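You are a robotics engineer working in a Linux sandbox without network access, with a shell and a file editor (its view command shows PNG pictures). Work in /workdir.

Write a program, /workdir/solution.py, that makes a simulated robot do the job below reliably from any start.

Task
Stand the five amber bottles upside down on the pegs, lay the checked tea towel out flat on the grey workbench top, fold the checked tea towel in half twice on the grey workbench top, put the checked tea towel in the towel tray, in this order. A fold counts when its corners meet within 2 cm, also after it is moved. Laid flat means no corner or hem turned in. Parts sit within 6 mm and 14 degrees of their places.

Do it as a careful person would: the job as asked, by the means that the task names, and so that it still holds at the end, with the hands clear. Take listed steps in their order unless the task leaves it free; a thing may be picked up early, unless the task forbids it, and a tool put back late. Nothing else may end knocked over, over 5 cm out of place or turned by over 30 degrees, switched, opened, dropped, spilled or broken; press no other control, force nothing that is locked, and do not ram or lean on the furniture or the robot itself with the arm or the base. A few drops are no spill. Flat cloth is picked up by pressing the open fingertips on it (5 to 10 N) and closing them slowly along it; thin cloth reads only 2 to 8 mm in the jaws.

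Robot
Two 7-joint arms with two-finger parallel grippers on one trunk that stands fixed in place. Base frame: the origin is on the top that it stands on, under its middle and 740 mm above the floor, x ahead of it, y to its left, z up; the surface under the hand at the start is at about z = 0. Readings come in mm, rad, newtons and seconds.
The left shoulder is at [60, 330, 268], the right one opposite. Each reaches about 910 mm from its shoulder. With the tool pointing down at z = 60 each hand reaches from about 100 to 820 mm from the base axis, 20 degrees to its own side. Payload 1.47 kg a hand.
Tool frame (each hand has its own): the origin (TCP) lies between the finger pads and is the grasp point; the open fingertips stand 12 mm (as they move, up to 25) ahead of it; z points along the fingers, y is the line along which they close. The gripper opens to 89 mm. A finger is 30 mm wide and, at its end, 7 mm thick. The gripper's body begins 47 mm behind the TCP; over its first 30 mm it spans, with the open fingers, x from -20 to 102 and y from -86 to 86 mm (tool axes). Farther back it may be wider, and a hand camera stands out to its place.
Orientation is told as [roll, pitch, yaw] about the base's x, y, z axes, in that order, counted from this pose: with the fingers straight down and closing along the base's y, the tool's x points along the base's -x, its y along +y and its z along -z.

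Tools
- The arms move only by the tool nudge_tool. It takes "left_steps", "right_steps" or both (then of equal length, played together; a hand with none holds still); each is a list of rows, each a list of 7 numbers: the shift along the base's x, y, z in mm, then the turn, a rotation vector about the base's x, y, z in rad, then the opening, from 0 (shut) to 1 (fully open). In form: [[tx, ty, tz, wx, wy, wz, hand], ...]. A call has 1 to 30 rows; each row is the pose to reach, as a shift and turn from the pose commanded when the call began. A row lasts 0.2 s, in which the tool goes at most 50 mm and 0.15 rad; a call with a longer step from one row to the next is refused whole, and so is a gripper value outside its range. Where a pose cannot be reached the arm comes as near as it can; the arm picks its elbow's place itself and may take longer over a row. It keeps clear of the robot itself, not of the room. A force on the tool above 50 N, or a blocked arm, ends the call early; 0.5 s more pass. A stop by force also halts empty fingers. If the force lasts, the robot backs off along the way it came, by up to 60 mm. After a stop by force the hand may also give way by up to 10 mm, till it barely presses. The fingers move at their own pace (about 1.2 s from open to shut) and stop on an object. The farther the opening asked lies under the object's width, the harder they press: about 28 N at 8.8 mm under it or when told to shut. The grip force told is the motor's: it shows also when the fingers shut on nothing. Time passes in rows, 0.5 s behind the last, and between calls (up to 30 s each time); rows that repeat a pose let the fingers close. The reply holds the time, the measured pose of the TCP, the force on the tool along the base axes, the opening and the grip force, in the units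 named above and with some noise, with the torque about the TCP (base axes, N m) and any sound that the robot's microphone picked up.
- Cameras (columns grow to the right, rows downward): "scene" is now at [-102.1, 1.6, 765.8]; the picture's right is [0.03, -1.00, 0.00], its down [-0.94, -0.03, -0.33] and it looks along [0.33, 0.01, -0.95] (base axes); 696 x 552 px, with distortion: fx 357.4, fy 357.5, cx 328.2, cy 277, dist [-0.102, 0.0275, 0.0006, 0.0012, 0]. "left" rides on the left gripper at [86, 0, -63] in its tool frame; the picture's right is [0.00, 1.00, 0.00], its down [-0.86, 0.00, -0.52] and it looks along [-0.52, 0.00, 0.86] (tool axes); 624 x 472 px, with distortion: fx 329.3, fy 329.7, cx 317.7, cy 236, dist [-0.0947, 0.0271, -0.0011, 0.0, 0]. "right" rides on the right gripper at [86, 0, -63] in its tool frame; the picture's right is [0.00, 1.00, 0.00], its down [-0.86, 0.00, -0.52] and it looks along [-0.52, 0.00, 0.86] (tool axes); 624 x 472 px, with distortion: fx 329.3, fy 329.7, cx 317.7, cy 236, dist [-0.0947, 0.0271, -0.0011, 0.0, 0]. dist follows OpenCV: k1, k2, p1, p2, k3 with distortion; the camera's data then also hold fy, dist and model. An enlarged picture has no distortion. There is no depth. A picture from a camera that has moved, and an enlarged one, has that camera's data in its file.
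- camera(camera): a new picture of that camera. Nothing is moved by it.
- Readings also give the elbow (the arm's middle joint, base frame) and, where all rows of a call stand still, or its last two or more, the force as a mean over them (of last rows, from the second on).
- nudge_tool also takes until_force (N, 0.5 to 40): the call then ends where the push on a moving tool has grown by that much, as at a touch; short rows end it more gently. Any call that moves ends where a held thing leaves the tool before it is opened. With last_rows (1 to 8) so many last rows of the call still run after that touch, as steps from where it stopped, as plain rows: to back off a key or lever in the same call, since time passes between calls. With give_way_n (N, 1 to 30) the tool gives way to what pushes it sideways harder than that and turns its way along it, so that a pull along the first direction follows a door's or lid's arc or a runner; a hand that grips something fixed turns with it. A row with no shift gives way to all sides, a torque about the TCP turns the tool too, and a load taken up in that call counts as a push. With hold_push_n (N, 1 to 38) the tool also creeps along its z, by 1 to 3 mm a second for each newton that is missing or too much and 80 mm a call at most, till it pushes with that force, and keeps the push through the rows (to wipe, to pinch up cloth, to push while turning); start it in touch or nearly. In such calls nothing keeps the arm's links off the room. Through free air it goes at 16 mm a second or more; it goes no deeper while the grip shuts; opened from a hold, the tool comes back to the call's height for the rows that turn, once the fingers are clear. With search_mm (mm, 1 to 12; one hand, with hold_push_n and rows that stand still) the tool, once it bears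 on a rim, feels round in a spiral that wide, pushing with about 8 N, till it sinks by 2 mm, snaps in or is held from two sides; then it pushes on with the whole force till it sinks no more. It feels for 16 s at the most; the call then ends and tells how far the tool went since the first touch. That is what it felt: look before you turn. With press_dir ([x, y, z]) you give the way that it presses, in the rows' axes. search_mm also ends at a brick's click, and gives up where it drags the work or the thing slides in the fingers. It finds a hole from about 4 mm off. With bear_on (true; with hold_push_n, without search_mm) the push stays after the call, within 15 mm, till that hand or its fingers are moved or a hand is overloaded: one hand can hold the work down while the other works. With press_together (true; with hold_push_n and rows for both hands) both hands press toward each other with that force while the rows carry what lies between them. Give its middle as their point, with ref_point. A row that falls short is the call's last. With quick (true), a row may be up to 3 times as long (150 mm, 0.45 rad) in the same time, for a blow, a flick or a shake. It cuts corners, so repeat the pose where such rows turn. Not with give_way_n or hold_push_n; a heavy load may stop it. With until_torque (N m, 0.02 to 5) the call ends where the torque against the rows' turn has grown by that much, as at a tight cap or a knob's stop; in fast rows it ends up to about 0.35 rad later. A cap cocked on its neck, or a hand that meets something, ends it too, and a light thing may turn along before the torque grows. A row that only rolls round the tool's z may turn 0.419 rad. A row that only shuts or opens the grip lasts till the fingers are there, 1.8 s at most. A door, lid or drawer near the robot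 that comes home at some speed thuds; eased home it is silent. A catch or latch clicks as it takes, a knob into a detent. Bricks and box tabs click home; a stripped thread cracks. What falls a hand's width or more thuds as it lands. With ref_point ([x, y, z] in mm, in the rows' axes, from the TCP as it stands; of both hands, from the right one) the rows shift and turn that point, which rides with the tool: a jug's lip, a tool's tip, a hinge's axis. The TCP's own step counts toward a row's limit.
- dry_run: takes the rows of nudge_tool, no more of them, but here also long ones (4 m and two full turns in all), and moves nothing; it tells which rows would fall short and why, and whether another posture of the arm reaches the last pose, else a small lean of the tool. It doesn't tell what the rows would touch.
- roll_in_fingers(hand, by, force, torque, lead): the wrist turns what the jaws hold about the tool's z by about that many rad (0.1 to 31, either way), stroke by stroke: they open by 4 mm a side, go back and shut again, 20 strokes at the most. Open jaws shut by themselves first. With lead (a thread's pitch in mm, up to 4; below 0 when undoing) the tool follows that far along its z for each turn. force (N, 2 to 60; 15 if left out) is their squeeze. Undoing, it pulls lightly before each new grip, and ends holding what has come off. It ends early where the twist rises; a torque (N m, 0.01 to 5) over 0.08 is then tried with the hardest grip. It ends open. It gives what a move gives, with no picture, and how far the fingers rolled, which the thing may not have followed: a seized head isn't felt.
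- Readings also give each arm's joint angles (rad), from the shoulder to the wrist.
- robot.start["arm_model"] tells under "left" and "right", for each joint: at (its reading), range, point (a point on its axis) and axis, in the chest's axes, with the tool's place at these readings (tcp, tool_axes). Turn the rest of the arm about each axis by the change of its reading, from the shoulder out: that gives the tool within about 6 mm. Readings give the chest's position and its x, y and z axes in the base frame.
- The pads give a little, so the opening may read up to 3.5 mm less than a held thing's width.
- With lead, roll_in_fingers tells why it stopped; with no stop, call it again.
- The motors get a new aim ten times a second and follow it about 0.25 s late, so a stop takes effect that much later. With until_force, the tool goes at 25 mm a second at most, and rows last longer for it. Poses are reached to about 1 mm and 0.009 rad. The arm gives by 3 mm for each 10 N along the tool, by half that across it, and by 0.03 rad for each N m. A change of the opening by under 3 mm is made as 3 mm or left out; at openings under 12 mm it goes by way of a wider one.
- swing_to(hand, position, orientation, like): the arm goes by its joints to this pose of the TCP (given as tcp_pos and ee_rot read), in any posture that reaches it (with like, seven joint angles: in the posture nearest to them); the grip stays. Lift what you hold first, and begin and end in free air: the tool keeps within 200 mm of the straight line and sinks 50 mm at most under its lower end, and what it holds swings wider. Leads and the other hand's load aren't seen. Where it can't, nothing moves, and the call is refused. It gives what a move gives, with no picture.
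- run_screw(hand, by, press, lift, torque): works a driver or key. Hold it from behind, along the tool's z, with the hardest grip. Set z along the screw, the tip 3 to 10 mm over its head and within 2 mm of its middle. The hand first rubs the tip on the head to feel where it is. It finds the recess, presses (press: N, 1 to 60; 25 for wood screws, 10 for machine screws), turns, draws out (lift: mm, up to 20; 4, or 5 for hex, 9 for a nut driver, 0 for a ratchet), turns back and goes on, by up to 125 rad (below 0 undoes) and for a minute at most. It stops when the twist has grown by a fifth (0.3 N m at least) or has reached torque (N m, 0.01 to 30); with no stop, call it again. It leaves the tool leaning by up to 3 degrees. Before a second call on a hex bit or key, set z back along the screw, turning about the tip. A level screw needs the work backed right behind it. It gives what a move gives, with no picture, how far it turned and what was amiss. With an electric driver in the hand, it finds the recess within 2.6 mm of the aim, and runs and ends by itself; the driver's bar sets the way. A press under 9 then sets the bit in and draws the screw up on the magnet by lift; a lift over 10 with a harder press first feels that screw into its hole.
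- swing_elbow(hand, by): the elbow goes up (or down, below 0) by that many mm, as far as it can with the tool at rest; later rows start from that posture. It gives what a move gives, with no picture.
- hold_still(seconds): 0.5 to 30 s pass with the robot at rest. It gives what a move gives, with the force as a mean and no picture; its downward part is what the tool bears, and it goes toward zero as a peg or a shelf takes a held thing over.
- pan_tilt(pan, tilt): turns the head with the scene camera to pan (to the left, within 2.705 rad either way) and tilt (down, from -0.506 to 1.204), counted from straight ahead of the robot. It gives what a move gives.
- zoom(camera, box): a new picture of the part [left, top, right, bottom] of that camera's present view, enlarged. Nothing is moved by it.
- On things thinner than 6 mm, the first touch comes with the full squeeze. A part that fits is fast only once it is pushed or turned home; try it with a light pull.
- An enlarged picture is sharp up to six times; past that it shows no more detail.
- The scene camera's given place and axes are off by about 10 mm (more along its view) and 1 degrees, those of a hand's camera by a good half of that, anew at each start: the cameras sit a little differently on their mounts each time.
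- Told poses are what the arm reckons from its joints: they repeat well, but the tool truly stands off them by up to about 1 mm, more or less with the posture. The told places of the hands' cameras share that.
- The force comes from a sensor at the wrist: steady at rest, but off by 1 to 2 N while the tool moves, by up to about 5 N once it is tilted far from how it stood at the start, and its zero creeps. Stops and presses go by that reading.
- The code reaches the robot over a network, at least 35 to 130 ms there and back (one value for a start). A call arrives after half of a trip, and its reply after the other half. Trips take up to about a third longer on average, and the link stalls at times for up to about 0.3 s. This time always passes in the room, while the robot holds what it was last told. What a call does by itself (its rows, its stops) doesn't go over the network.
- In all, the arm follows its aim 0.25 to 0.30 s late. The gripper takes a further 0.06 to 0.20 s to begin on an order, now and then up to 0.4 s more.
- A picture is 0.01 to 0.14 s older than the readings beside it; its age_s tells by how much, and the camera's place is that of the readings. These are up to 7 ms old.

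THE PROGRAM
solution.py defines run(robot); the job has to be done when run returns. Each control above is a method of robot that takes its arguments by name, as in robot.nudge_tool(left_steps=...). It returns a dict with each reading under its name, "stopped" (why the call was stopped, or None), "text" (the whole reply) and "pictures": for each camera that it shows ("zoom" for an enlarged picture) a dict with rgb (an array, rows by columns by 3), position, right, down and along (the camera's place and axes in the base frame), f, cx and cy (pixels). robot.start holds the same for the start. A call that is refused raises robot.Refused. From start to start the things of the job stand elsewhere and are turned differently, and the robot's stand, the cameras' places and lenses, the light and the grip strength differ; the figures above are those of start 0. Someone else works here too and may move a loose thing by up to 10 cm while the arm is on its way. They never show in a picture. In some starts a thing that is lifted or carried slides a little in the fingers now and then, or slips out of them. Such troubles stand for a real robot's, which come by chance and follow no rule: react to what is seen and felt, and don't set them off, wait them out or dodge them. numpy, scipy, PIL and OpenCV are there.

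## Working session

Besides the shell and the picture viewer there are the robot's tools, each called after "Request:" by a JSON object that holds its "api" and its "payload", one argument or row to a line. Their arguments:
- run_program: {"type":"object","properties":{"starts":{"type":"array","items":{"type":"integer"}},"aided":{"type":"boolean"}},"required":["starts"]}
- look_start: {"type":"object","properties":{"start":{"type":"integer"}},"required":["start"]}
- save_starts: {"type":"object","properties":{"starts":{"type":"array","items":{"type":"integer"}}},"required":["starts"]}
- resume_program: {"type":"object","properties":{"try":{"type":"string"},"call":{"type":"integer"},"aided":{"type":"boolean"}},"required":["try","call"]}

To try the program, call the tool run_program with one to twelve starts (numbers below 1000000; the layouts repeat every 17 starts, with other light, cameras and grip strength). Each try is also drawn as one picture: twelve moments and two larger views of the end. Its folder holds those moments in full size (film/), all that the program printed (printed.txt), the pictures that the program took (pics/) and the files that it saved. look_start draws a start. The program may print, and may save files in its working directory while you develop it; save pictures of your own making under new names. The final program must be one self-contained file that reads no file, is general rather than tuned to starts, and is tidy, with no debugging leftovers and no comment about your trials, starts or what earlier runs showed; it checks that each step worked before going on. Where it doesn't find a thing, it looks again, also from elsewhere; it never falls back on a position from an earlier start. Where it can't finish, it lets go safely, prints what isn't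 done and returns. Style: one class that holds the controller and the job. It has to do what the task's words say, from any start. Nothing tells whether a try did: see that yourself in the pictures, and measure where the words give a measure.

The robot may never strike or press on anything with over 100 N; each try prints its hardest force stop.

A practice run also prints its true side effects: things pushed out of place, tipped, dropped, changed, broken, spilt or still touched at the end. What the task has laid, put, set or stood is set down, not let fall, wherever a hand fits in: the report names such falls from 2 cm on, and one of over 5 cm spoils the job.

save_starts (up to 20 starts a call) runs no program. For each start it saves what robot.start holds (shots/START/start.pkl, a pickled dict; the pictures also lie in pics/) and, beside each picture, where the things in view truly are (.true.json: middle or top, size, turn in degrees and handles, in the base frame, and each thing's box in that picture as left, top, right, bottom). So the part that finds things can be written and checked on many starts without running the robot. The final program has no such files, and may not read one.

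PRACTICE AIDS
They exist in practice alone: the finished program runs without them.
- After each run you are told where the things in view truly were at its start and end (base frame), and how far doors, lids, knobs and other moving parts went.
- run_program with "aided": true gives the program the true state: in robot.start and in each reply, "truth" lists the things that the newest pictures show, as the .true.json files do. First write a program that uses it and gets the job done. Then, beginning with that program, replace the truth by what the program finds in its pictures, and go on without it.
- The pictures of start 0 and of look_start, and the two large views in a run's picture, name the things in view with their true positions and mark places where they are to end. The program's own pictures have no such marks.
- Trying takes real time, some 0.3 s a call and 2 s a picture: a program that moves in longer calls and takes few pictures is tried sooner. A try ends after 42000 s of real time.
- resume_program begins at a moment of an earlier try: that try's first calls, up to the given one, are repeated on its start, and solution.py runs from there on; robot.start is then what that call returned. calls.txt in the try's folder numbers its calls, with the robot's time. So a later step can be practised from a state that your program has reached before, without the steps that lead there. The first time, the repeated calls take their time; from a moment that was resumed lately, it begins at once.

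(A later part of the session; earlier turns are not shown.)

```bash
cd /workdir; cat src/g_job.py src/e_bench.py
```

```text
    # ------------------------------------------------------------ the job

    def late(self):
        return self.now["time"] > TIME_LIMIT

    def towel_state(self, towel, highest):
        """How far the towel has come, judged by its outline, but no further than highest."""
        corners, missing = fit_sheet(towel)
        right, far, left, near = side_lengths(corners)
        deep, wide = np.array([right, left]), np.array([far, near])
        square = abs(heading(corners[1] + corners[2] - corners[0] - corners[3]))
        in_lane = self.right_bound - 70 < corners[:, 1].min() and corners[:, 1].max() < self.left_bound() + 70

        def measures(depth, width):
            return np.all(np.abs(np.r_[deep - depth, wide - width] - 3) < 19)
        self.log("state", highest, corners.round().astype(int).tolist(), side_lengths(corners).round(1), missing.round(1).tolist())  # DEV
        box = np.sort(cv2.minAreaRect(towel["outline"].astype(np.float32))[1])
        turned = measures(TOWEL_WIDTH, TOWEL_LENGTH / 2)
        tests = {STOWED: np.all(np.abs(box - [TOWEL_WIDTH / 2 - 7, TOWEL_LENGTH / 2 - 7]) < 30) and self.outside_tray(towel["outline"]).max() < 3,
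                 QUARTERED: in_lane and square < 0.3 and measures(TOWEL_WIDTH / 2, TOWEL_LENGTH / 2),
                 TURNED: in_lane and square < 0.2 and turned,
                 HALVED: in_lane and (turned or measures(TOWEL_LENGTH / 2, TOWEL_WIDTH)),
                 FLAT: in_lane and square < 0.3 and deep.min() > 0.965 * TOWEL_LENGTH and wide.min() > 0.96 * TOWEL_WIDTH and missing.max() < 8,
                 ROUGH: in_lane and square < 0.3 and deep.min() > 0.7 * TOWEL_LENGTH and far > 0.88 * TOWEL_WIDTH and missing[1:3].max() < 25,
                 CRUMPLED: True}
        return max(state for state, passed in tests.items() if passed and state <= highest)

    def handle_towel(self):
        """Looks at the towel and takes the next step from the state that it is in, till it lies folded in the tray."""
        steps = (self.spread, self.spread_again, self.fold_across, self.turn_towel, self.fold_along, self.stow)
        state, upset, rough_rounds = CRUMPLED, False, 0
        for _ in range(TOWEL_STEPS):
            if self.late():
                break
            try:
                if upset:
                    upset = False
                    self.put_down()
                self.park()
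                towel = self.find_towel(self.tray[1], 7.0) if state == QUARTERED and self.find_tray() else self.find_towel()
                state = self.towel_state(towel, max(state + 1, FLAT))
                if state in (ROUGH, FLAT):
                    self.smooth_corners(towel)
                    towel = self.find_towel()
                    state = self.towel_state(towel, FLAT)
                rough_rounds = rough_rounds + 1 if state == ROUGH else 0
                if rough_rounds > 3:
                    state, rough_rounds = CRUMPLED, 0
                self.log("STATE", state)  # DEV
                if state == STOWED:
                    return
                if state in (CRUMPLED, HALVED) and self.widen_lane():
                    towel = self.find_towel()
                steps[state](towel)
            except self.troubles as trouble:
                print("trying again, as", trouble)
                self.log("TROUBLE", str(trouble)[:150])  # DEV
                upset = True
        raise RuntimeError("the towel is not folded and in the tray")

    def tidy_up(self):
        """Sets down what the hands still hold, takes them clear, and slides the tray back if it had to make way."""
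        for hand in HANDS:
            if self.holds_bottle(hand):
                self.lay_down(hand)
        if any(self.holds(hand) for hand in HANDS):
            self.put_down()
        self.park()
        if self.tray_shift.any():
            self.return_tray(-np.inf)

    def work(self):
        """Takes the job's steps in their order; where one can't be finished, it says what isn't done."""
        undone = ["standing the bottles on the pegs", "spreading, folding and stowing the towel", "tidying up"]
        try:
            self.calibrate_head() or self.calibrate_head()
            self.stand_bottles()
            undone.pop(0)
            self.survey_bench()
            self.handle_towel()
            undone.pop(0)
        except self.troubles as trouble:
            print("stopped, as", trouble)
            self.log("STOPPED", str(trouble)[:150])  # DEV
        try:
            self.tidy_up()
            undone.pop()
        except self.troubles as trouble:
            print("stopped, as", trouble)
        print("not done: " + "; ".join(undone) if undone else "done")

    # ------------------------------------------------------------ the bench and the tray

    def park(self, hands=HANDS):
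        """Takes the hands out of the head's view of the lane, first the one whose place there is free."""
        poses = {hand: self.over(hand, [470, self.lane + SIDE[hand] * 290, 320], PI - SIDE[hand] * 1.2) for hand in hands}
        for hand in sorted(hands, key=lambda hand: -norm(poses[hand][0] - self.place(OTHER[hand]))):
            self.ascend([hand], 205)
            if norm(self.place(hand) - poses[hand][0]) > 10 and not self.attempt_swing(hand, poses[hand]):
                self.go(**{hand: [poses[hand]]})

    def find_tray(self):
        """Updates the tray's place and angle; tells whether it was seen."""
        rough = fit_tray(self.look("scene"), self.grey) if self.tray is None else self.tray
        if rough is None:
            return False
        view = self.zoom([[*(rough[:2] + 260 * np.array([x, y])), 0] for x in (-1, 1) for y in (-1, 1)])
        tray = fit_tray(view, self.grey, rough)
        self.log("tray", None if tray is None else tray * [1, 1, 57.3])  # DEV
        if tray is not None:
            self.tray = tray
        return tray is not None

    def move_tray(self, goal):
        """Slides the tray by its far wall to this place and angle."""
        def at_wall(tray, z, width=None):
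            return np.r_[tray[:2] + (TRAY_SIZE[0] / 2 - 2) * toward(tray[2]), z], tool_axes(tray[2] + SIDE[hand] * PI / 2), width

        hand, before = "left", self.tray
        for _ in range(3):
            self.swing(hand, self.over(hand, at_wall(self.tray, 220)[0], SIDE[hand] * PI / 2))
            self.go(rest=1, **{hand: [at_wall(self.tray, 62, 32)]})
            if self.attempt(6, options=dict(until_force=6), **{hand: [at_wall(self.tray, 36)]}):
                self.grip(hand, 0)
                if self.holds(hand):
                    self.attempt(6, 1, dict(until_force=15), **{hand: [at_wall(goal, 36)]})
                self.grip(hand, 26)
            self.park()
            if self.find_tray() and norm((self.tray - goal) * [1, 1, 150]) < 12:
                break
        self.tray_shift += self.tray - before

    def widen_lane(self):
        """Slides the tray aside where the lane is too narrow to turn the towel in; tells whether it had to."""
        narrow = self.find_tray() and self.left_bound() < self.right_bound + LANE_WIDTH - 10
        if narrow:
            self.move_tray(np.array([self.tray[0], max(self.tray[1], self.right_bound + LANE_WIDTH + TRAY_SIZE[1] / 2), 0.0]))
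        return narrow

    def return_tray(self, least):
        """Slides the tray back by as much as it was moved, but keeps its right wall beyond this y."""
        if self.find_tray():
            goal = self.tray - self.tray_shift
            if tray_rim(goal)[0][:, 1].min() < least:
                goal[1:] = max(goal[1], least + TRAY_SIZE[1] / 2), 0.0
            if norm((self.tray - goal) * [1, 1, 90]) > 30:
                self.move_tray(goal)

    def left_bound(self):
        return tray_rim(self.tray)[0][:, 1].min()

    def survey_bench(self):
        """Finds the far edge, the tray and a free lane for the towel."""
        for shift in (0, 120, -240):
            self.lane += shift
            self.park()
            self.head = self.look("scene")
            self.grey = usual_grey(plan_view(self.head)[300:1100, 280:500])
            if self.find_tray():
                break
        else:
            raise RuntimeError("the tray was not found")
        view = self.zoom([[x, self.tray[1] + y, 0] for x in (60, 600) for y in (-650, -100)])
        self.edge = bench_edge(plan_view(view), self.grey)
        things = [pixels + PLAN_ORIGIN for pixels in blobs(morph(wood_mask(plan_view(view, BOARD_HEIGHT), self.grey), cv2.MORPH_OPEN, 2), 1500)]
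        things = np.vstack(things + [rack_block(self.rack)[:, :2]])
        self.right_bound = things[(things[:, 0] < self.edge - 4) & (things[:, 1] < self.tray[1]), 1].max(initial=BASE["right"][1] + BASE_RADIUS)
        least = self.right_bound + TOWEL_WIDTH / 2 + 25
        while clearance(np.array([335, least - 145, 25]), tool_axes(-PI / 2), 46, self.rack, self.standing(), False) < 6:
            least += 3
        self.lane = min(least, BASE["left"][1] - BASE_RADIUS - TOWEL_WIDTH / 2 + 3)
        self.log("bench", self.edge, self.right_bound, self.lane)  # DEV

    # ------------------------------------------------------------ finding the towel

    def look_alikes(self):
        """Points round each white or reddish thing that may border on the towel in the head's view."""
        ring = np.c_[toward(np.arange(0, 6.3, 0.3)).T, np.zeros(21)]
        ball = np.vstack([np.roll(ring, shift, 1) for shift in range(3)])
        things = [np.vstack([rack_block(self.rack)] + [foot + 20 * ring for foot, _ in self.standing()])]
        for hand in HANDS:
            places, ways = arm_pose(self.arms[hand], self.joints(hand))[2:]
            upper_arm = [places[1] + share * (places[2] - places[1]) - aside * ways[1] for share, aside in ((0, 62), (0.25, 50), (0.5, 0))]
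            things += [np.vstack([np.r_[BASE[hand], z] + BASE_RADIUS * ring for z in (8, places[1, 2])]),
                       np.vstack([place + 66 * ball for place in upper_arm])]
        return things

    def see_towel(self, middle=None, reach=235, z=1.0):
        """The towel as the head sees it round this y, by default in the lane; None where it isn't there."""
        middle = self.lane if middle is None else middle
        view = self.zoom([[x, middle + y, 0] for x in (40, 590) for y in (-reach, reach)])
        plan = plan_view(view, z)
        for points in self.look_alikes():
            shade = on_plane(view, project(view, points), z)[:, :2] - PLAN_ORIGIN
            cv2.fillConvexPoly(plan, cv2.convexHull(shade.astype(np.int32)), (0, 0, 0))
        towel = towel_view(plan, self.grey, self.edge)
        self.note(towel)  # DEV
        return towel

    def watch_towel(self, reach=235):
        towel = self.see_towel(reach=reach)
        if towel is None:
            raise RuntimeError("the towel is out of sight")
        return towel

    def find_towel(self, middle=None, z=1.0):
        """Looks for the towel with the hands out of the way: where it should be, then over the whole bench."""
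        self.park()
        middle = self.lane if middle is None else middle
        towel = self.see_towel(middle, z=z)
        if towel and np.abs(towel["outline"][:, 1] - middle).max() < 228:
            return towel
        for shift in (0, 250, -250):
            for hand in HANDS[:2 * bool(shift)]:
                self.swing(hand, self.over(hand, [430, SIDE[hand] * 330 + shift, 380], PI))
            towel = self.see_towel(50, 650, z)
            if towel:
                return self.see_towel(towel["outline"][:, 1].mean(), 300, z) or towel
        raise RuntimeError("the towel was not found")

    def outside_tray(self, points):
        """How far each point lies outside the tray."""
        return (np.abs((points - self.tray[:2]) @ np.c_[toward(self.tray[2]), toward(self.tray[2] + PI / 2)]) - TRAY_SIZE / 2).max(1)

    def room_to_pinch(self, place, yaw, width):
        """The least gap between a pinching hand and the rack, the bottles, the tray's walls, the bench's edge and the trunk."""
        tips = place + np.array([side * (width / 2 + 4) * toward(yaw + PI / 2) + along * toward(yaw) for side in (1, -1) for along in (-12, 12)])
        outside = self.outside_tray(tips) + 2
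        return min(clearance(np.r_[place, finger_lead(width)], tool_axes(yaw), width, self.rack, self.standing(), False),
                   max(outside.min(), -outside.max()) - 6, self.edge - place[0] - 10, norm(place) - TRUNK_ROOM)

    def pinch_choices(self, hand, tip, inward, depth, width, swivels, twist=1.1):
        """Ways (cost, place, yaw, opening) to pinch so deep inside a tip, closing along inward turned by a swivel."""
        place = tip + depth * toward(inward)
        choices = []
        for swivel in swivels:
            for yaw in (inward + swivel + PI / 2, inward + swivel - PI / 2):
                room = min(self.room_to_pinch(place, yaw, width), self.reach_margin(hand, np.r_[place, 25], tool_axes(yaw)) + 12,
                           self.reach_margin(hand, *self.over(hand, [*place, 160], yaw)[:2]) + 12)
                if room > 4:
                    choices.append((abs(swivel - swivels[0]) + 0.3 * abs(wrap(yaw - SIDE[hand] * twist)), place, yaw, width))
        return choices

    def loose_corner(self, hand, tried):
        """A pinch at the likeliest corner of the lying towel, else in its middle."""
        towel = self.find_towel()
        middle = np.array(np.unravel_index(towel["distance"].argmin(), towel["distance"].shape))[::-1] + PLAN_ORIGIN
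        return [(doubt + cost + norm(tip - BASE[hand]) / 200, *grasp) for doubt, tip, inward in outline_corners(towel) + [(6, middle, 0.0)]
                for cost, *grasp in self.pinch_choices(hand, tip, inward, 38, 70, (0, 0.5, -0.5, 0.9, -0.9))]

    def trailing_corner(self, hand, tried):
        """A pinch at the end of the towel that the other hand has dragged last."""
        towel, holder = self.see_towel(), self.place(OTHER[hand])[:2]
        lying = [point for point in towel["outline"] if point[0] < self.edge - 50 and point[1] > self.right_bound - 40] if towel else []
        if len(lying) < 30 or norm(lying - holder).max() < 185:
            return []
        tip = lying[norm(lying - holder).argmax()]
        inward = unit(towel["outline"][norm(towel["outline"] - tip) < 50].mean(0) - tip) + unit(holder - tip)
        return self.pinch_choices(hand, tip, heading(inward), *((38, 70) if tried else (26, 54)), (0, 0.4, -0.4), 3.9)

    def flap_corner(self, hand, tried):
        """A pinch at the corner that shares a short side with the one in the other hand."""
        towel = self.see_towel(reach=260)
        return [(doubt + cost, *grasp) for doubt, tip, inward in (flap_tips(towel, self.fingertips(OTHER[hand])[:2]) if towel else []) if doubt < 7.5
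                for cost, *grasp in self.pinch_choices(hand, tip, inward, *((42, 54) if tried else (37, 46)), (PI / 2, PI / 4, 3 * PI / 4))]
```

```bash
cd /workdir; cat src/b_cloth.py src/z_dev.py src/y_oracle.py src/x4.py src/x6.py; cat dev/mk.py; cat dev/sub.py
```

```text
# ---------------------------------------------------------------- the bench seen from above

def plan_view(view, z=0.0):
    """The picture laid on the level z, one pixel to the mm: columns along x and rows along y from PLAN_ORIGIN."""
    x, y = np.meshgrid(*[start + np.arange(size) for start, size in zip(PLAN_ORIGIN, PLAN_SIZE)])
    pixels = project(view, np.dstack([x, y, np.full(x.shape, z)]))
    return cv2.remap(view["rgb"], pixels.astype(np.float32), None, cv2.INTER_LINEAR)


def bench_edge(plan, grey):
    """The x at which the grey top ends and the warmer floor begins."""
    red, yellow, _ = tints(plan, grey, 1.5)
    warmth = np.clip(red + yellow, -0.1, 0.25)[plan[:, 400:570].min((1, 2)) > 20, 400:570]
    return 399.6 + np.median(ndimage.gaussian_filter(warmth, (6, 2), order=(0, 1)), 0).argmax()


def towel_view(plan, grey, edge):
    """The towel's outline, the distance to it and the redness of its pattern, or None where it isn't in view."""
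    red, yellow, light = tints(plan, grey, 1.2)
    stripes = morph((red > 0.14) & (red - yellow > 0.15) & (light > -1.2) & ((red < 0.3) | (light > -0.75)), cv2.MORPH_OPEN, 1)
    groups = blobs(morph(stripes, cv2.MORPH_CLOSE, 8), 600)
    if not groups:
        return None
    core = np.zeros(red.shape, bool)
    core[tuple(groups[0].astype(int).T[::-1])] = True
    away, on_top = signed_distance(core), np.arange(PLAN_SIZE[0]) < edge - 2
    bare = (away > 40) & (away < 150) & on_top & (np.abs(red) < 0.04) & (np.abs(light) < 0.5)
    if bare.sum() > 2000:
        red, yellow, light = tints(plan, plan[bare].mean(0), 1.5)
    cloth = (red > np.maximum(0.025, 0.45 * cv2.dilate(red, disc(3)))) & (yellow < 0.5 * red + np.where(on_top, 0.045, -0.005))
    cloth = morph(morph(cloth & (away < 46) & (light > -1.3), cv2.MORPH_OPEN, 1), cv2.MORPH_CLOSE, 4)
    cloth = morph(ndimage.binary_fill_holes(cloth), cv2.MORPH_OPEN, 3)
    cloth = ndimage.binary_propagation(core & cloth, mask=cloth)
    contours = cv2.findContours(cloth.astype(np.uint8), cv2.RETR_EXTERNAL, cv2.CHAIN_APPROX_NONE)[0]
    if not contours:
        return None
    outline = ndimage.gaussian_filter1d(max(contours, key=cv2.contourArea)[:, 0] + PLAN_ORIGIN, 1.0, axis=0, mode="wrap")
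    run = np.cumsum(norm(outline - np.roll(outline, 1, 0)))
    outline = np.transpose([np.interp(np.arange(run[0], run[-1]), run, column) for column in outline.T])
    return dict(outline=outline, distance=signed_distance(cloth), red=red)


def crossing(first, second):
    """Where two lines (point, direction) meet."""
    return first[0] + first[1] * np.linalg.lstsq(np.c_[first[1], -second[1]], second[0] - first[0], rcond=None)[0][0]


def fit_line(points):
    line = cv2.fitLine(points.astype(np.float32), cv2.DIST_WELSCH, 3.0, 0.01, 0.01).ravel().astype(float)
    return line[2:], line[:2] * np.sign(line[:2] @ (points[-1] - points[0]) + 1e-9)


def outline_corners(towel, size=18):
    """The outline's corners as (doubt, tip, inward direction); a true corner of the cloth has little doubt.

    It is square and sharp, the stripes run along its edges, and they don't cross at its very tip."""
    outline, red = towel["outline"], towel["red"]
    before, after = [unit(np.roll(outline, shift, 0) - outline) for shift in (size, -size)]
    sharp = np.sum(before * after, 1)
    slope = np.dot(np.dstack(np.gradient(np.clip(red, 0, 0.25))), [1j, 1]) * (towel["distance"] < -4)
    corners = []
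    for i in np.flatnonzero((sharp == ndimage.maximum_filter1d(sharp, 31, mode="wrap")) & (sharp > -0.62)):
        arms = [fit_line(np.take(outline, i + way * np.arange(size // 2 - 5, size * 5 // 4), 0, mode="wrap")) for way in (1, -1)]
        inward = unit(arms[0][1] + arms[1][1])
        if sample(towel["distance"], (outline[[i]] + 8 * inward - PLAN_ORIGIN))[0] > 0:
            continue
        blunt = min(norm(crossing(*arms) - outline[i]) * 18 / size, 9)
        tip = outline[i] - min(blunt, 3) * inward
        column, row = np.maximum(tip + 24 * inward - PLAN_ORIGIN - 24, 0).astype(int)
        patch = slope[row:row + 48, column:column + 48]
        askew = abs(wrap(np.angle(np.sum(np.abs(patch) ** 2 * np.exp(4j * np.angle(patch)))) - 4 * heading(inward) - PI)) / 4
        crossed = sample(red, tip + np.outer([5, 8, 11], inward) - PLAN_ORIGIN).max() > 0.4
        corners.append((abs(arms[0][1] @ arms[1][1]) / 0.35 + max(0, blunt - 2.5) / 2 + askew / 0.25 + 2 * crossed, tip, heading(inward)))
    return sorted(corners, key=lambda corner: corner[0])


def flap_tips(towel, holder):
    """The corners (doubt, tip, inward direction), also curled ones, that lie free at the end of a short side from a held one."""
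    tips = []
    for doubt, tip, inward in outline_corners(towel) + [(doubt + 0.9, *corner) for doubt, *corner in outline_corners(towel, 50)]:
        bearing, length = wrap(heading(holder - tip) - inward), norm(holder - tip)
        beside = tip + np.outer(np.arange(25, 80, 5), toward(inward - np.sign(bearing) * (PI / 4 + 0.25)))
        crowded = np.mean(sample(towel["distance"], beside - PLAN_ORIGIN) < 0)
        if tip[0] < holder[0] - 70 and 160 < length < 275:
            tips.append((doubt + 3 * crowded + max(0, 225 - length) / 30 + max(0, abs(abs(bearing) - PI / 4) - 0.25) / 0.15, tip, inward))
    return tips


def fit_sheet(towel):
    """The corners (near right, far right, far left, near left) where the straight sides of a spread or folded towel
    meet, and how far each lies outside the cloth."""
    outline = towel["outline"]
    angle = wrap(4 * np.radians(cv2.minAreaRect(outline.astype(np.float32))[2])) / 4
    tips = np.array([outline[(outline @ toward(angle + (2 * i - 3) * PI / 4)).argmax()] for i in range(4)])
    hull = cv2.convexHull(outline.astype(np.float32))
    outline = outline[[cv2.pointPolygonTest(hull, tuple(point), True) < 6 for point in outline.tolist()]]
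    sides = []
    for start, end in zip(tips, np.roll(tips, -1, 0)):
        along = (outline - start) @ unit(end - start)
        near = (segment_distance(outline, start, end) < 30) & (along > 12) & (along < norm(end - start) - 12)
        sides.append(fit_line(outline[near]) if near.sum() > 10 else (start, unit(end - start)))
    corners = np.array([crossing(sides[i - 1], sides[i]) for i in range(4)])
    return corners, sample(towel["distance"], corners - PLAN_ORIGIN)


def side_lengths(corners):
    """Of the right, far, left and near side."""
    return norm(np.roll(corners, -1, 0) - corners)


def rim(towel, y, way):
    """The x of the towel's far (way 1) or near (way -1) edge at about this y."""
    outline = towel["outline"]
    rows = [outline[np.abs(outline[:, 1] - row) < 2, 0] for row in y + np.arange(-12, 13, 4)]
    ends = [way * (way * row).max() for row in rows if len(row)]
    return np.median(ends) if ends else way * (way * outline[:, 0]).max()


def tray_rim(tray):
    """Points round the tray (x, y, angle of its long side), and the outward direction at each."""
    axes = np.array([toward(tray[2]), toward(tray[2] + PI / 2)])
    outward = np.repeat([[1, 0], [0, 1], [-1, 0], [0, -1]], 12, 0)
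    points = (outward + outward[:, ::-1] * np.tile(np.linspace(-0.88, 0.88, 12), 4)[:, None]) * TRAY_SIZE / 2
    return tray[:2] + points @ axes, outward @ axes


def fit_tray(view, grey, start=None):
    """The place and angle of the blue-green tray, or None."""
    red, yellow, light = tints(view["rgb"], grey)
    teal = (red < np.minimum(-0.15, 0.5 * cv2.erode(red, disc(2)))) & (yellow > -0.25) & (yellow < 0.2) & (light > -1.6)
    spots = blobs(morph(teal, cv2.MORPH_OPEN, 2), 1500)
    if not spots:
        return None
    distance = signed_distance(morph(teal, cv2.MORPH_CLOSE, 2))

    def errors(tray):
        points, outward = tray_rim(tray)
        facing = np.sum(outward * (view["place"][:2] - points), 1) > 0
        points = np.c_[points, np.where(facing, 2, TRAY_HEIGHT - 1)]
        return sample(distance, project(view, points)) * ((points - view["place"]) @ view["axes"][:, 2]) / view["focus"][0]
    middle = on_plane(view, spots[0], 10)[:, :2].mean(0) if start is None else start[:2]
    guesses = [np.r_[middle + (x, y), angle] for x in range(-96, 97, 12) for y in range(-96, 97, 12) for angle in np.arange(-0.7, 0.71, 0.1)]
    tray = robust_fit(errors, min(guesses, key=lambda guess: np.minimum(np.abs(errors(guess)), 12).sum()), [1, 1, 0.01], (4, 1.5))
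    found = (np.abs(errors(tray)) < 3).reshape(4, 12).sum(1)
    return tray if min(found[::2].max(), found[1::2].max()) >= 5 and found.sum() >= 17 else None


# ======== development harness
import pickle, time, traceback
LOG, TAGS, BEGAN, MINUTES = [], [], time.time(), 90
np.set_printoptions(suppress=True, precision=3, linewidth=250)
def _log(self, *a):
    LOG.append('   ' + ' '.join(str(np.round(x, 2).tolist() if isinstance(x, (np.ndarray, float, np.floating)) or isinstance(x, list) and x and isinstance(x[0], float) else x) for x in a))
_call = Job.call
def _dev_call(self, name, **kw):
    t = time.time(); self.n = getattr(self, 'n', 0) + 1
    if t - BEGAN > 60 * MINUTES: raise TimeoutError('dev limit')
    r = _call(self, name, **kw)
    hs = [h for h in HANDS if h + '_steps' in kw or kw.get('hand') == h]
    who = [f.name for f in traceback.extract_stack()[:-1] if f.name not in ('go', 'attempt', 'rows', 'look', 'look_from', '<listcomp>', 'swing', 'grip', 'zoom', '<lambda>')][-1]
    LOG.append('#%d %s %s t=%.1f r%.0f %s %s' % (self.n, who, name[:5], self.now['time'], time.time() - t, (r.get('stopped') or '')[:150],
               ' '.join('%s%s%s F%s w%s q%s' % (h[0], r[h + '_tcp_pos'], r[h + '_ee_rot'], r[h + '_ft_force'], r[h + '_gripper_width'], np.round(r[h + '_joint angles'], 2).tolist()) for h in hs)))
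    for key in r:
        if 'sound' in key or 'hear' in key: LOG.append('   SOUND %s' % r[key])
    if r.get('pictures'):
        self.truth = r.get('truth', [])
        for c, p in r['pictures'].items():
            TAGS.append(dict(tag=getattr(self, 'tag', None) or who, n=self.n, cam=kw.get('camera'), truth=self.truth, err=self.camera_error[kw.get('camera')].copy(), pic={k: v for k, v in p.items() if k != 'rgb'},
                             rep={k: v for k, v in self.now.items() if k not in ('pictures', 'text', 'truth')}))
        self.tag = None
    return r
Job.log, Job.call = _log, _dev_call
ARM_MODEL = {'left': {'at': [1.06552, -0.39706, -0.3927, 2.11063, -0.15097, 1.4029, -2.41571], 'range': [[-3.05433, 3.05433], [-2.02458, 2.05949], [-3.05433, 3.05433], [-0.05236, 3.15905], [-3.05433, 3.05433], [-1.65806, 3.10669], [-3.05433, 3.05433]], 'point': [[60.0, 330.0, 0.0], [60.0, 330.0, 0.0], [5.2, 429.1, 270.2], [44.4, 399.7, 289.0], [314.2, 175.7, 307.1], [314.2, 175.7, 307.1], [371.0, 125.3, 210.1]], 'axis': [[0.0, 0.0, -1.0], [0.8751, 0.484, 0.0], [0.1872, -0.3384, -0.9222], [0.6377, 0.756, -0.148], [-0.7372, 0.6546, 0.1676], [0.664, 0.7477, 0.0003], [0.0001, -0.0005, 1.0]], 'slides': [False, False, False, False, False, False, False], 'tcp': [371.0, 125.4, 60.3], 'tool_axes': [[-1.0, 0.0004, 0.0001], [0.0004, 1.0, 0.0005], [-0.0001, 0.0005, -1.0]]}, 'right': {'at': [1.0081, -0.46548, -0.35867, 2.08445, -0.1576, 1.49802, -2.44224], 'range': [[-3.05433, 3.05433], [-2.02458, 2.05949], [-3.05433, 3.05433], [-0.05236, 3.15905], [-3.05433, 3.05433], [-1.65806, 3.10669], [-3.05433, 3.05433]], 'point': [[60.0, -330.0, 0.0], [60.0, -330.0, 0.0], [-10.2, -441.2, 261.9], [28.9, -413.9, 283.9], [303.0, -200.6, 335.3], [303.0, -200.6, 335.3], [361.2, -151.7, 238.2]], 'axis': [[0.0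, 0.0, 1.0], [-0.8458, 0.5334, 0.0], [-0.2394, -0.3797, 0.8936], [-0.6247, 0.7648, 0.1576], [0.765, 0.6399, -0.073], [-0.6416, 0.7671, 0.001], [-0.0009, 0.0006, -1.0]], 'slides': [False, False, False, False, False, False, False], 'tcp': [361.1, -151.7, 88.4], 'tool_axes': [[-1.0, 0.0029, 0.0009], [0.0029, 1.0, 0.0006], [-0.0009, 0.0006, -1.0]]}}
def run(robot):
    robot.start.setdefault('arm_model', ARM_MODEL)
    job = Job(robot)
    try:
        experiment(job)
    except Exception:
        LOG.append(traceback.format_exc()); print(traceback.format_exc()[-400:])
    finally:
        open('log.txt', 'w').write('\n'.join(LOG) + '\n'); pickle.dump(TAGS, open('tags.pkl', 'wb'))


# ======== truth logging for development
YC = [15, -65, 74, 60, 92, 55, 60, 63, -47, 55, 28, -31, 55, 70, -37, 112, 52]
def thing(job, name, key='centre'):
    for t in getattr(job, 'truth', []):
        if name in t['name'] and key in t: return t
def _note(self, towel):
    t = thing(self, 'checked')
    if t: c = np.array(t['own_corners']); self.log('T', c.astype(int).tolist(), t.get('lies_open'), 'spread %.1f' % norm(c[:, None] - c[None]).max())
def _peek(self, tag):
    if not self.robot.start.get('truth'): return
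    self.tag = tag; self.look('scene')
    t = thing(self, 'checked')
    if t: self.log('P', tag, np.array(t['own_corners']).astype(int).tolist(), *[v for h in HANDS for v in ((self.place(h) + 25 * self.pose(h)[1][:, 2]).round().astype(int).tolist(), self.gap(h))])
Job.note, Job.peek = _note, _peek
def experiment(job):
    """cloth only, rack from the truth"""
    job.calibrate_head()
    t = thing(job, 'rack') or [t for t in job.robot.start['truth'] if 'rack' in t['name']][0]
    job.rack = np.array([*t['centre'][:2], 94, np.radians(t['yaw']), 0, 0]); job.filled = list(range(5))
    job.survey_bench()
    try: job.handle_towel()
    finally: job.tidy_up()
def experiment(job):
    """whole job; cloth goes on after a failure with the bottles"""
    job.calibrate_head()
    try:
        job.stand_bottles()
    except Exception:
        LOG.append(traceback.format_exc()); print(traceback.format_exc()[-300:])
        if job.rack is None:
            t = [t for t in job.robot.start['truth'] if 'rack' in t['name']][0]
            job.rack = np.array([*t['centre'][:2], 94, np.radians(t['yaw']), 0, 0])
    job.survey_bench()
    try: job.handle_towel()
    finally: job.tidy_up()
"""mk.py v|q starts : kinematic dry run of solution.py (x4) with an ideal towel"""
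import sys, os, traceback; sys.path.insert(0, '/workdir/dev'); from kin import *; from lay import things
import cv2
g = {}; exec(open('/workdir/solution.py').read(), g); os.chdir('/tmp'); J = g['Job']; globals().update({k: v for k, v in g.items() if k[0] != '_'})
def poly(c):
    c = np.array(c, float); m = np.zeros(PLAN_SIZE[::-1], np.uint8); cv2.fillPoly(m, [(c - PLAN_ORIGIN).round().astype(np.int32)], 1)
    o = np.vstack([np.linspace(a, b, int(norm(a - b)) + 1)[:-1] for a, b in zip(c, np.roll(c, -1, 0))])
    return dict(outline=o, distance=signed_distance(m), red=np.zeros(m.shape, np.float32))
def rect(x0, x1, y0, y1): return poly([[x0, y0], [x1, y0], [x1, y1], [x0, y1]])
def stack(): return [f.name for f in traceback.extract_stack()]
def see(self, middle=None, reach=235, z=1.0):
    s = stack(); y = self.lane; ph = getattr(self, 'ph', 0); dy = -100 * (self.robot.k % 17 in (1, 8, 11, 14))
    out = 'push_out' in s
    if 'fold_over' in s and not out: return rect(288, 500, y - 157, y + 157) if ph == 2 else rect(335, 500, y - 114, y + 114)
    if ph == 0: return poly(np.array([[270, -32], [354, 159], [220, 238], [157, 29]]) + [0, dy])
    end = min(y, 65)
    if ph == 1: return poly([[110, end - 140], [550 if out else 530, y - 130], [550 if out else 530, y + 175], [110, end + 150]])
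    if ph == 2: return rect(80 + 16 * out, 535 + 16 * out, y - 157, y + 157)
    if ph == 3: return rect(288, 515, y - 157, y + 157)
    if ph == 4: return rect(216 + 21 * out, 530 + 21 * out, y - 114, y + 114)
    if ph == 5: return rect(335 + 62 * out, 492 + 62 * out, y - 114, y + 114)
    return poly([self.tray[:2] + a * toward(self.tray[2]) + b * toward(self.tray[2] + PI / 2) for a, b in ((-28, -114), (128, -114), (128, 114), (-28, 114))])
J.see_towel = see
def wrapstep(name, ph):
    f = getattr(J, name)
    def h(self, t, *a): self.robot.ph = name; f(self, t, *a); self.ph = ph
    setattr(J, name, h)
for i, n in enumerate(('spread', 'spread_again', 'fold_across', 'turn_towel', 'fold_along', 'stow')): wrapstep(n, i + 1)
J.loose_corner = lambda self, hand, tried: self.find_towel() and self.pinch_choices(hand, np.array([270., -32 - 100 * (self.robot.k % 17 in (1, 8, 11, 14))]), 1.1, 38, 70, (0, .5, -.5, .9, -.9))
J.trailing_corner = lambda self, hand, tried: self.pinch_choices(hand, np.array([290., self.lane + 70 * SIDE[hand]]), heading(self.place(OTHER[hand])[:2] - [290, self.lane + 70 * SIDE[hand]]), 26, 54, (0, .4, -.4), 3.9)
FLAP = os.environ.get('FLAP', 'right')
def fake_tips(towel, holder):
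    side = 1 if holder[1] > JOB.lane + 38 else -1
    if side != SIDE[FLAP]: return []
    tip = np.array([float(os.environ.get('TIPX', 310)), JOB.lane + 38 + side * float(os.environ.get('TIPY', 25))])
    return [(1.0, tip, heading(holder - tip) - side * PI / 4)]
g['flap_tips'] = fake_tips
def get(job, n): return [t for t in job.robot.truth if n in t['name']][0]
def find_tray(self):
    if self.tray is None: t = get(self, 'tray'); self.tray = np.array([*t['top'][:2], np.radians(t['yaw'] - 90)])
    return True
J.find_tray = find_tray
_mt = J.move_tray
def mt(self, goal):
    print('   move tray', (self.tray * [1, 1, 57.3]).round(), (goal * [1, 1, 57.3]).round()); ph = self.robot.ph; self.robot.ph = 'tray'
    old = self.park
    def park(*a): old(*a); self.tray = goal
    self.park = park; _mt(self, goal); del self.park; self.robot.ph = ph
J.move_tray = mt
g['bench_edge'] = lambda *a: 535.5
_blobs = g['blobs']
def fake_blobs(mask, least):
    if 'survey_bench' not in stack(): return _blobs(mask, least)
    t = get(JOB, 'board') if JOB.robot.k != 1 else dict(centre=np.array([360, -372]), size=[290, 254], yaw=90); a = np.radians(t['yaw'])
    return [np.array([t['centre'][:2] + sx * t['size'][0] / 2 * toward(a) + sy * t['size'][1] / 2 * toward(a + PI / 2) for sx in (-1, 1) for sy in (-1, 1)]) - PLAN_ORIGIN]
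g['blobs'] = fake_blobs
def cal(self):
    global JOB; JOB = self; self.robot.job = self
    for hand in HANDS: self.swing(hand, self.over(hand, [470, SIDE[hand] * 340, 300], PI))
    self.head = self.look('scene')
J.calibrate_head = cal
J.peek = lambda *a: None
J.log = lambda self, *a: a[0] in ('bench', 'TROUBLE', 'straighten', 'pinch', 'too close') and print('  ', *[np.round(x, 2) if not isinstance(x, str) else x for x in a])
_st = J.stretch
def stretch(self, most): return _st(self, min(most, 430) if most > 400 else 240)
J.stretch = stretch
if os.environ.get('UPPER'): g['UPPER_FLAP'] = float(os.environ['UPPER'])
def watch(m):
    job = getattr(m, 'job', None); out = {}
    if job is None or job.rack is None: return out
    for h in HANDS:
        t, R = m.arm[h].fk(m.q[h])[:2]
        balls = hand_balls(m.w[h]); pts = t + balls[:, :3] @ R.T
        c = clearance(t + [0, 0, 0], R, m.w[h], job.rack, job.standing(), False) if t[0] < 480 or t[2] > 60 else 99
        if c < 10: out['CLEAR ' + h] = round(c)
        P = m.arm[h].fk(m.q[h])[2]
        col = min(segment_distance(p[None], P[1] * [1, 1, 0], P[1])[0] - r - 63 for p, r in zip(pts, balls[:, 3]))
        er = elbow_room(job.arms[h], m.q[h])
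        if er < 15: out['ROOM ' + h] = round(er)
        if col < 10: out['BASE ' + h] = round(col)
        if job.tray is not None and m.ph != 'tray':
            q = np.abs((pts[:, :2] - job.tray[:2]) @ np.c_[toward(job.tray[2]), toward(job.tray[2] + PI / 2)]) - TRAY_SIZE / 2
            d = np.hypot(np.where(q.max(1) > 0, norm(np.maximum(q, 0)), np.maximum(0, -q.max(1) - 4)), np.maximum(0, pts[:, 2] - 25)) - balls[:, 3]
            if d.min() < 5: out['TRAY ' + h] = round(d.min())
    return out
for k in sys.argv[2:]:
    print('==', k); m = Mock(int(k), sys.argv[1] == 'v'); m.k = int(k); m.ph = ''; m.watch = watch; m.truth = m.start['truth'] = things(int(k)); g['LOG'].clear(); g['run'](m); print('calls', m.n, 'time', round(m.t))
def sub(f, *pairs):
    s=open('/workdir/src/'+f).read()
    for a,b in zip(pairs[::2],pairs[1::2]):
        if isinstance(a,tuple):
            i=s.index(a[0]); j=s.index(a[1],i) if a[1] else len(s); s=s[:i]+b+s[j:]
        else:
            assert s.count(a)==1,(f,a,s.count(a)); s=s.replace(a,b)
    open('/workdir/src/'+f,'w').write(s)
```

```bash
cd /workdir; cat dev/ev.sh; ls runs | tail -30
```

```text
#!/bin/bash
# ev.sh run k : events only
grep "^   \(pinch\|diagonal\|short\|TROUBLE\|STATE\|straighten\|aim\|bench\|SPREAD\|lay\|try\)" /workdir/runs/$1_start$2/log.txt | sed 's/^   //; s/pinch \(.\)[a-z]* .*/p\1/; s/TROUBLE /!/; s/diagonal /D/; s/short /S/; s/STATE /=/; s/\.[0-9]*$//' | cut -c1-${3:-28} | tr '\n' ' '; echo
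031_start90
031_start91
031_start93
031_start95
031_start96
031_start99
032_start102
032_start103
032_start105
032_start106
032_start108
032_start109
032_start110
032_start111
032_start112
032_start114
032_start115
032_start118
033_start108
033_start109
033_start110
033_start111
033_start114
033_start118
033_start53
033_start70
033_start75
033_start77
033_start85
033_start93
```

```bash
cd /workdir; diff -rq src dev/src_033; for k in 118 111 109 108 70 85 110 77 114 53 75 93; do echo -n "$k: "; dev/ev.sh 033 $k; done; for k in 102 103 105 106 108 109 110 111 112 114 115 118; do echo -n "$k: "; dev/ev.sh 032 $k; done
```

```text
118: bench 530.6 -102.0 80 =0 pr pl D372 lay [] pr D373 lay [] pl D379 lay [] pr D425 lay [] pl D406 lay [] pr D424 lay [] !the corners of a Sside were =0 pr pl D331 pr D457 lay [(1.3, 'left', 195), (2. pr 
111: bench 533.6 -150.0 32 =0 pr pl D361 pr D378 lay [] pl D368 lay [] pr D396 lay [] pl D401 lay [] pr D393 lay [] !the corners of a Sside were =0 pr pl D344 pr D505 lay [(2.4, 'left', 191), (2. 
109: bench 535.6 -113.42 68 =0 pr pl D402 lay [] pr D372 lay [] pl D474 lay [(2.6, 'left', 189), (2. pr S187 =0 pr pl D431 lay [(3.2, 'right', 215)] pl S193 =0 pr pl D409 lay [(2.9, 'left', 227), (2. pr S219 =1 
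108: bench 534.6 -68.04 111 =0 pr pl D354 pr D404 lay [] pl D389 lay [(0.8, 'left', 226), (1. pr D460 lay [(0.8, 'left', 229), (1. pr D447 lay [(0.6, 'left', 229), (1. pr D448 lay [(0.2, 'left', 230), (1. !the corners of a Sside were =0 pr pl D377 lay [] pr D404 lay [] pl 
70: bench 532.6 -89.31 104 =0 pr pl D385 lay [] pr D399 lay [(0.5, 'right', 268), (1 pl S257 =2 aim [348.82, 262.06] [12.54, =3 =4 aim [353.0, 462.77] [31.25,  =5 =0 pl pr D270 pl D486 lay [(0.6, 'left', 216), (1. pl 
85: bench 535.6 -144.0 38 =0 pr pl pl D392 lay [(2.5, 'left', 162)] pr D463 lay [(2.1, 'left', 173), (3. pr S192 =0 pr pl D471 lay [] pr D458 lay [(0.6, 'left', 222), (1. pr S203 =0 pr pl D369 lay [] pr D371 lay [] 
110: bench 533.6 -240.0 -58 =0 pr pl D431 lay [(1.9, 'left', 205), (1. pr D508 lay [(2.5, 'left', 214), (3. pl S238 =1 =1 =1 =2 aim [264.16, 262.89] [14.08, =3 =4 aim [338.03, 336.0] [18.2, 2 =5 =6 
77: bench 537.6 -149.0 33 =0 pr pl D388 lay [(0.3, 'left', 256), (1. pr S293 =1 =2 aim [267.37, 258.0] [6.58, 1 =3 =4 aim [343.0, 348.0] [16.3, 20 =5 =6 
114: bench 535.6 -119.0 63 =0 pr pr pl D489 lay [(0.4, 'left', 227), (1. pr S249 =1 !the towel's edge was missed =1 =2 aim [255.0, 253.0] [15.43, 1 =3 =4 aim [341.0, 342.17] [15.24,  =5 =6 
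53: bench 534.6 -89.31 104 =0 pr pl D373 lay [] pr D417 lay [(0.4, 'right', 268), (1 pl S266 =1 =2 aim [260.0, 258.89] [15.57,  =3 =4 aim [337.0, 333.0] [15.21, 1 =5 =6 
75: bench 537.6 -113.42 68 =0 pr pl D394 lay [] pr D396 lay [] pl D482 lay [(0.3, 'right', 264), (1 pl S271 =1 =2 aim [258.0, 257.16] [14.64,  =3 =4 aim [337.15, 336.0] [15.3, 1 =5 =6 
93: bench 537.6 -241.0 -59 =0 pr pl D402 lay [] pr D503 lay [(0.6, 'left', 220), (1. pl S271 =1 =1 =2 aim [259.0, 258.02] [15.43,  =3 =4 aim [337.0, 336.05] [14.55,  =5 =6 
102: bench 537.6 -143.0 39 =0 pr pl D385 lay [] pr D379 lay [(1.8, 'right', 203), (2 pl S183 =0 pr pl D455 lay [(2.7, 'left', 169)] pr D483 lay [(0.4, 'right', 246), (1 pl D461 lay [(0.5, 'right', 240), (1 pl pl D463 lay [(0.4, 'right', 246), (1 pl S211 =1 =1 =2 aim [256.0, 261.0] [14.59, 1 =3 =4 aim [338.17, 334.04] [15.61, =5 =6 
103: bench 535.6 -219.38 -37 =0 pr pl D366 lay [(3.0, 'left', 160)] pr D422 lay [(1.6, 'right', 189), (2 pl S186 =1 =1 =2 aim [259.02, 261.28] [12.41, =3 =4 aim [340.0, 334.0] [17.28, 2 =5 =6 
105: bench 535.6 -116.0 66 =0 pr pr pl D468 lay [(0.7, 'left', 227), (1. pr S241 =1 =2 aim [256.05, 255.01] [14.71, =3 =4 aim [343.0, 335.07] [17.52,  =5 =6 
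106: bench 537.6 -46.68 111 =0 pr pl D348 pr D393 lay [] pl D445 lay [(1.3, 'left', 206), (2. pr S210 =0 pr pl D470 lay [(2.4, 'right', 174), (2 pr D468 lay [(4.0, 'left', 185), (3. pl S207 =0 pr pl D427 lay [] pr D485 lay [] pl D479 lay [(0.9, 'left', 216), (2. pr S262 =1 =2 aim [265.96, 259.65] [34.4,  =3 =4 aim [347.0, 343.84] [24.41,  =5 =6 
108: bench 534.6 -69.14 111 =0 pr pl D362 pr D377 lay [] pl D385 lay [(1.3, 'left', 199), (1. pr D430 lay [(1.4, 'left', 197), (1. pr D495 lay [(1.4, 'left', 194), (2. pl S241 =0 pr pl D397 lay [(0.6, 'left', 243), (1. pr D482 lay [(0.3, 'left', 244), (1. pr S259 =0 pr pl D393 lay [(2.3, 'right', 173)] pr D390 lay [] pl D429 lay [(4.6, 'right', 185)] pl S193 =0 pr pl D334 pr D425 lay [(0.7, 'right', 241), (1 pl D454 lay [(0.4, 'right', 246), (1 pl D413 lay [(0.4, 'right', 251), (1 pl S224 =1 =0 pr pl D369 lay [] pr D387 lay [] pl D374 lay [] 
109: bench 535.6 -114.8 67 =0 pr pl pl D344 pr D420 lay [] pl D467 lay [(0.3, 'left', 261), (1. pr D471 lay [(1.0, 'left', 243), (1. pl S240 =1 =2 aim [268.0, 265.0] [74.39, 1 =3 =4 !the towel's edge was missed =0 pr pl D290 pr D468 lay [(2.0, 'left', 177), (2. pl S215 =1 =2 aim [272.92, 268.0] [55.41,  =3 =4 aim [340.0, 342.0] [23.06, 1 =5 =0 pl !no trailing corner was caug =0 pr !no trailing corner was caug =0 pr !no trailing corner was caug =0 pr !no trailing corner was caug =0 pr pl D235 
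110: bench 533.6 -240.0 -58 =0 pr pl D360 pr D369 lay [] pl D505 lay [(2.9, 'left', 207), (3. pl S221 =1 =2 aim [258.55, 261.02] [13.2,  =3 =4 aim [339.96, 332.97] [20.79, =5 =6 
111: bench 533.6 -150.0 32 =0 pr pl D389 lay [] pr D370 lay [] pl D414 lay [] pr D422 lay [] pl D520 lay [(0.4, 'left', 268), (1. pr S271 =1 =1 =1 =0 pr pr !a pose was out of reach =1 !the towel's edge was missed =1 =1 =0 pr !stopped in row 5 (right han =1 =1 =1 =0 pr pl D494 lay [(0.4, 'left', 261), (1. pr pr S272 =1 =1 =2 !the towel's edge was missed =1 =1 =2 aim [256.0, 261.0] [19.97, 1 =3 
112: bench 537.6 -121.0 61 =0 pr pl D383 lay [] pr D400 lay [] pl D375 lay [] pr D399 lay [] pl D430 lay [(4.9, 'left', 214)] pr D470 lay [(5.0, 'left', 220), (7. pl S176 =0 pr pl D425 lay [] pr D507 lay [(2.9, 'right', 230)] pl S241 =1 =2 aim [253.06, 262.91] [14.55, =3 =4 aim [343.69, 340.43] [15.16, =5 =6 
114: bench 536.6 -119.0 63 =0 pr pl D376 lay [] pr D393 lay [(2.9, 'right', 174), (2 pl S176 !stopped in row 23 (right ha =0 pr pl D421 lay [(0.2, 'left', 243), (1. pr S250 =1 =2 aim [263.06, 264.0] [18.28,  =3 =4 aim [337.0, 333.0] [21.32, 1 =5 =6 
115: bench 530.6 -105.57 76 =0 pr pl D360 pr pr D427 lay [(0.8, 'left', 219), (1. pr S209 =1 =2 aim [254.0, 251.4] [14.78, 1 =3 =4 aim [342.0, 330.08] [16.18,  =5 =6 
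118: bench 530.6 -110.0 72 =0 pr pl D350 pr D377 lay [(3.3, 'right', 170), (3 pl S176 !a pose was out of reach =0 pr pl D294 pr D475 lay [(2.7, 'left', 186), (0. pl S213 =1 =1 =1 =0 pr pr pl D389 lay [(1.1, 'left', 259), (1. pr S276 =1 =1 =1 =0 pr pr pr pl D399 lay [(2.0, 'left', 185), (2. pr D496 lay [(3.1, 'left', 190)] pr S186 =1 =1 =1 =0 pr pr pl D395 lay [(1.7, 'left', 200), (2. pr D508 lay [(2.1, 'left', 205), (2. pr S218 =1 =1 =1 =0 pr !a pose was out of reach =1 
```

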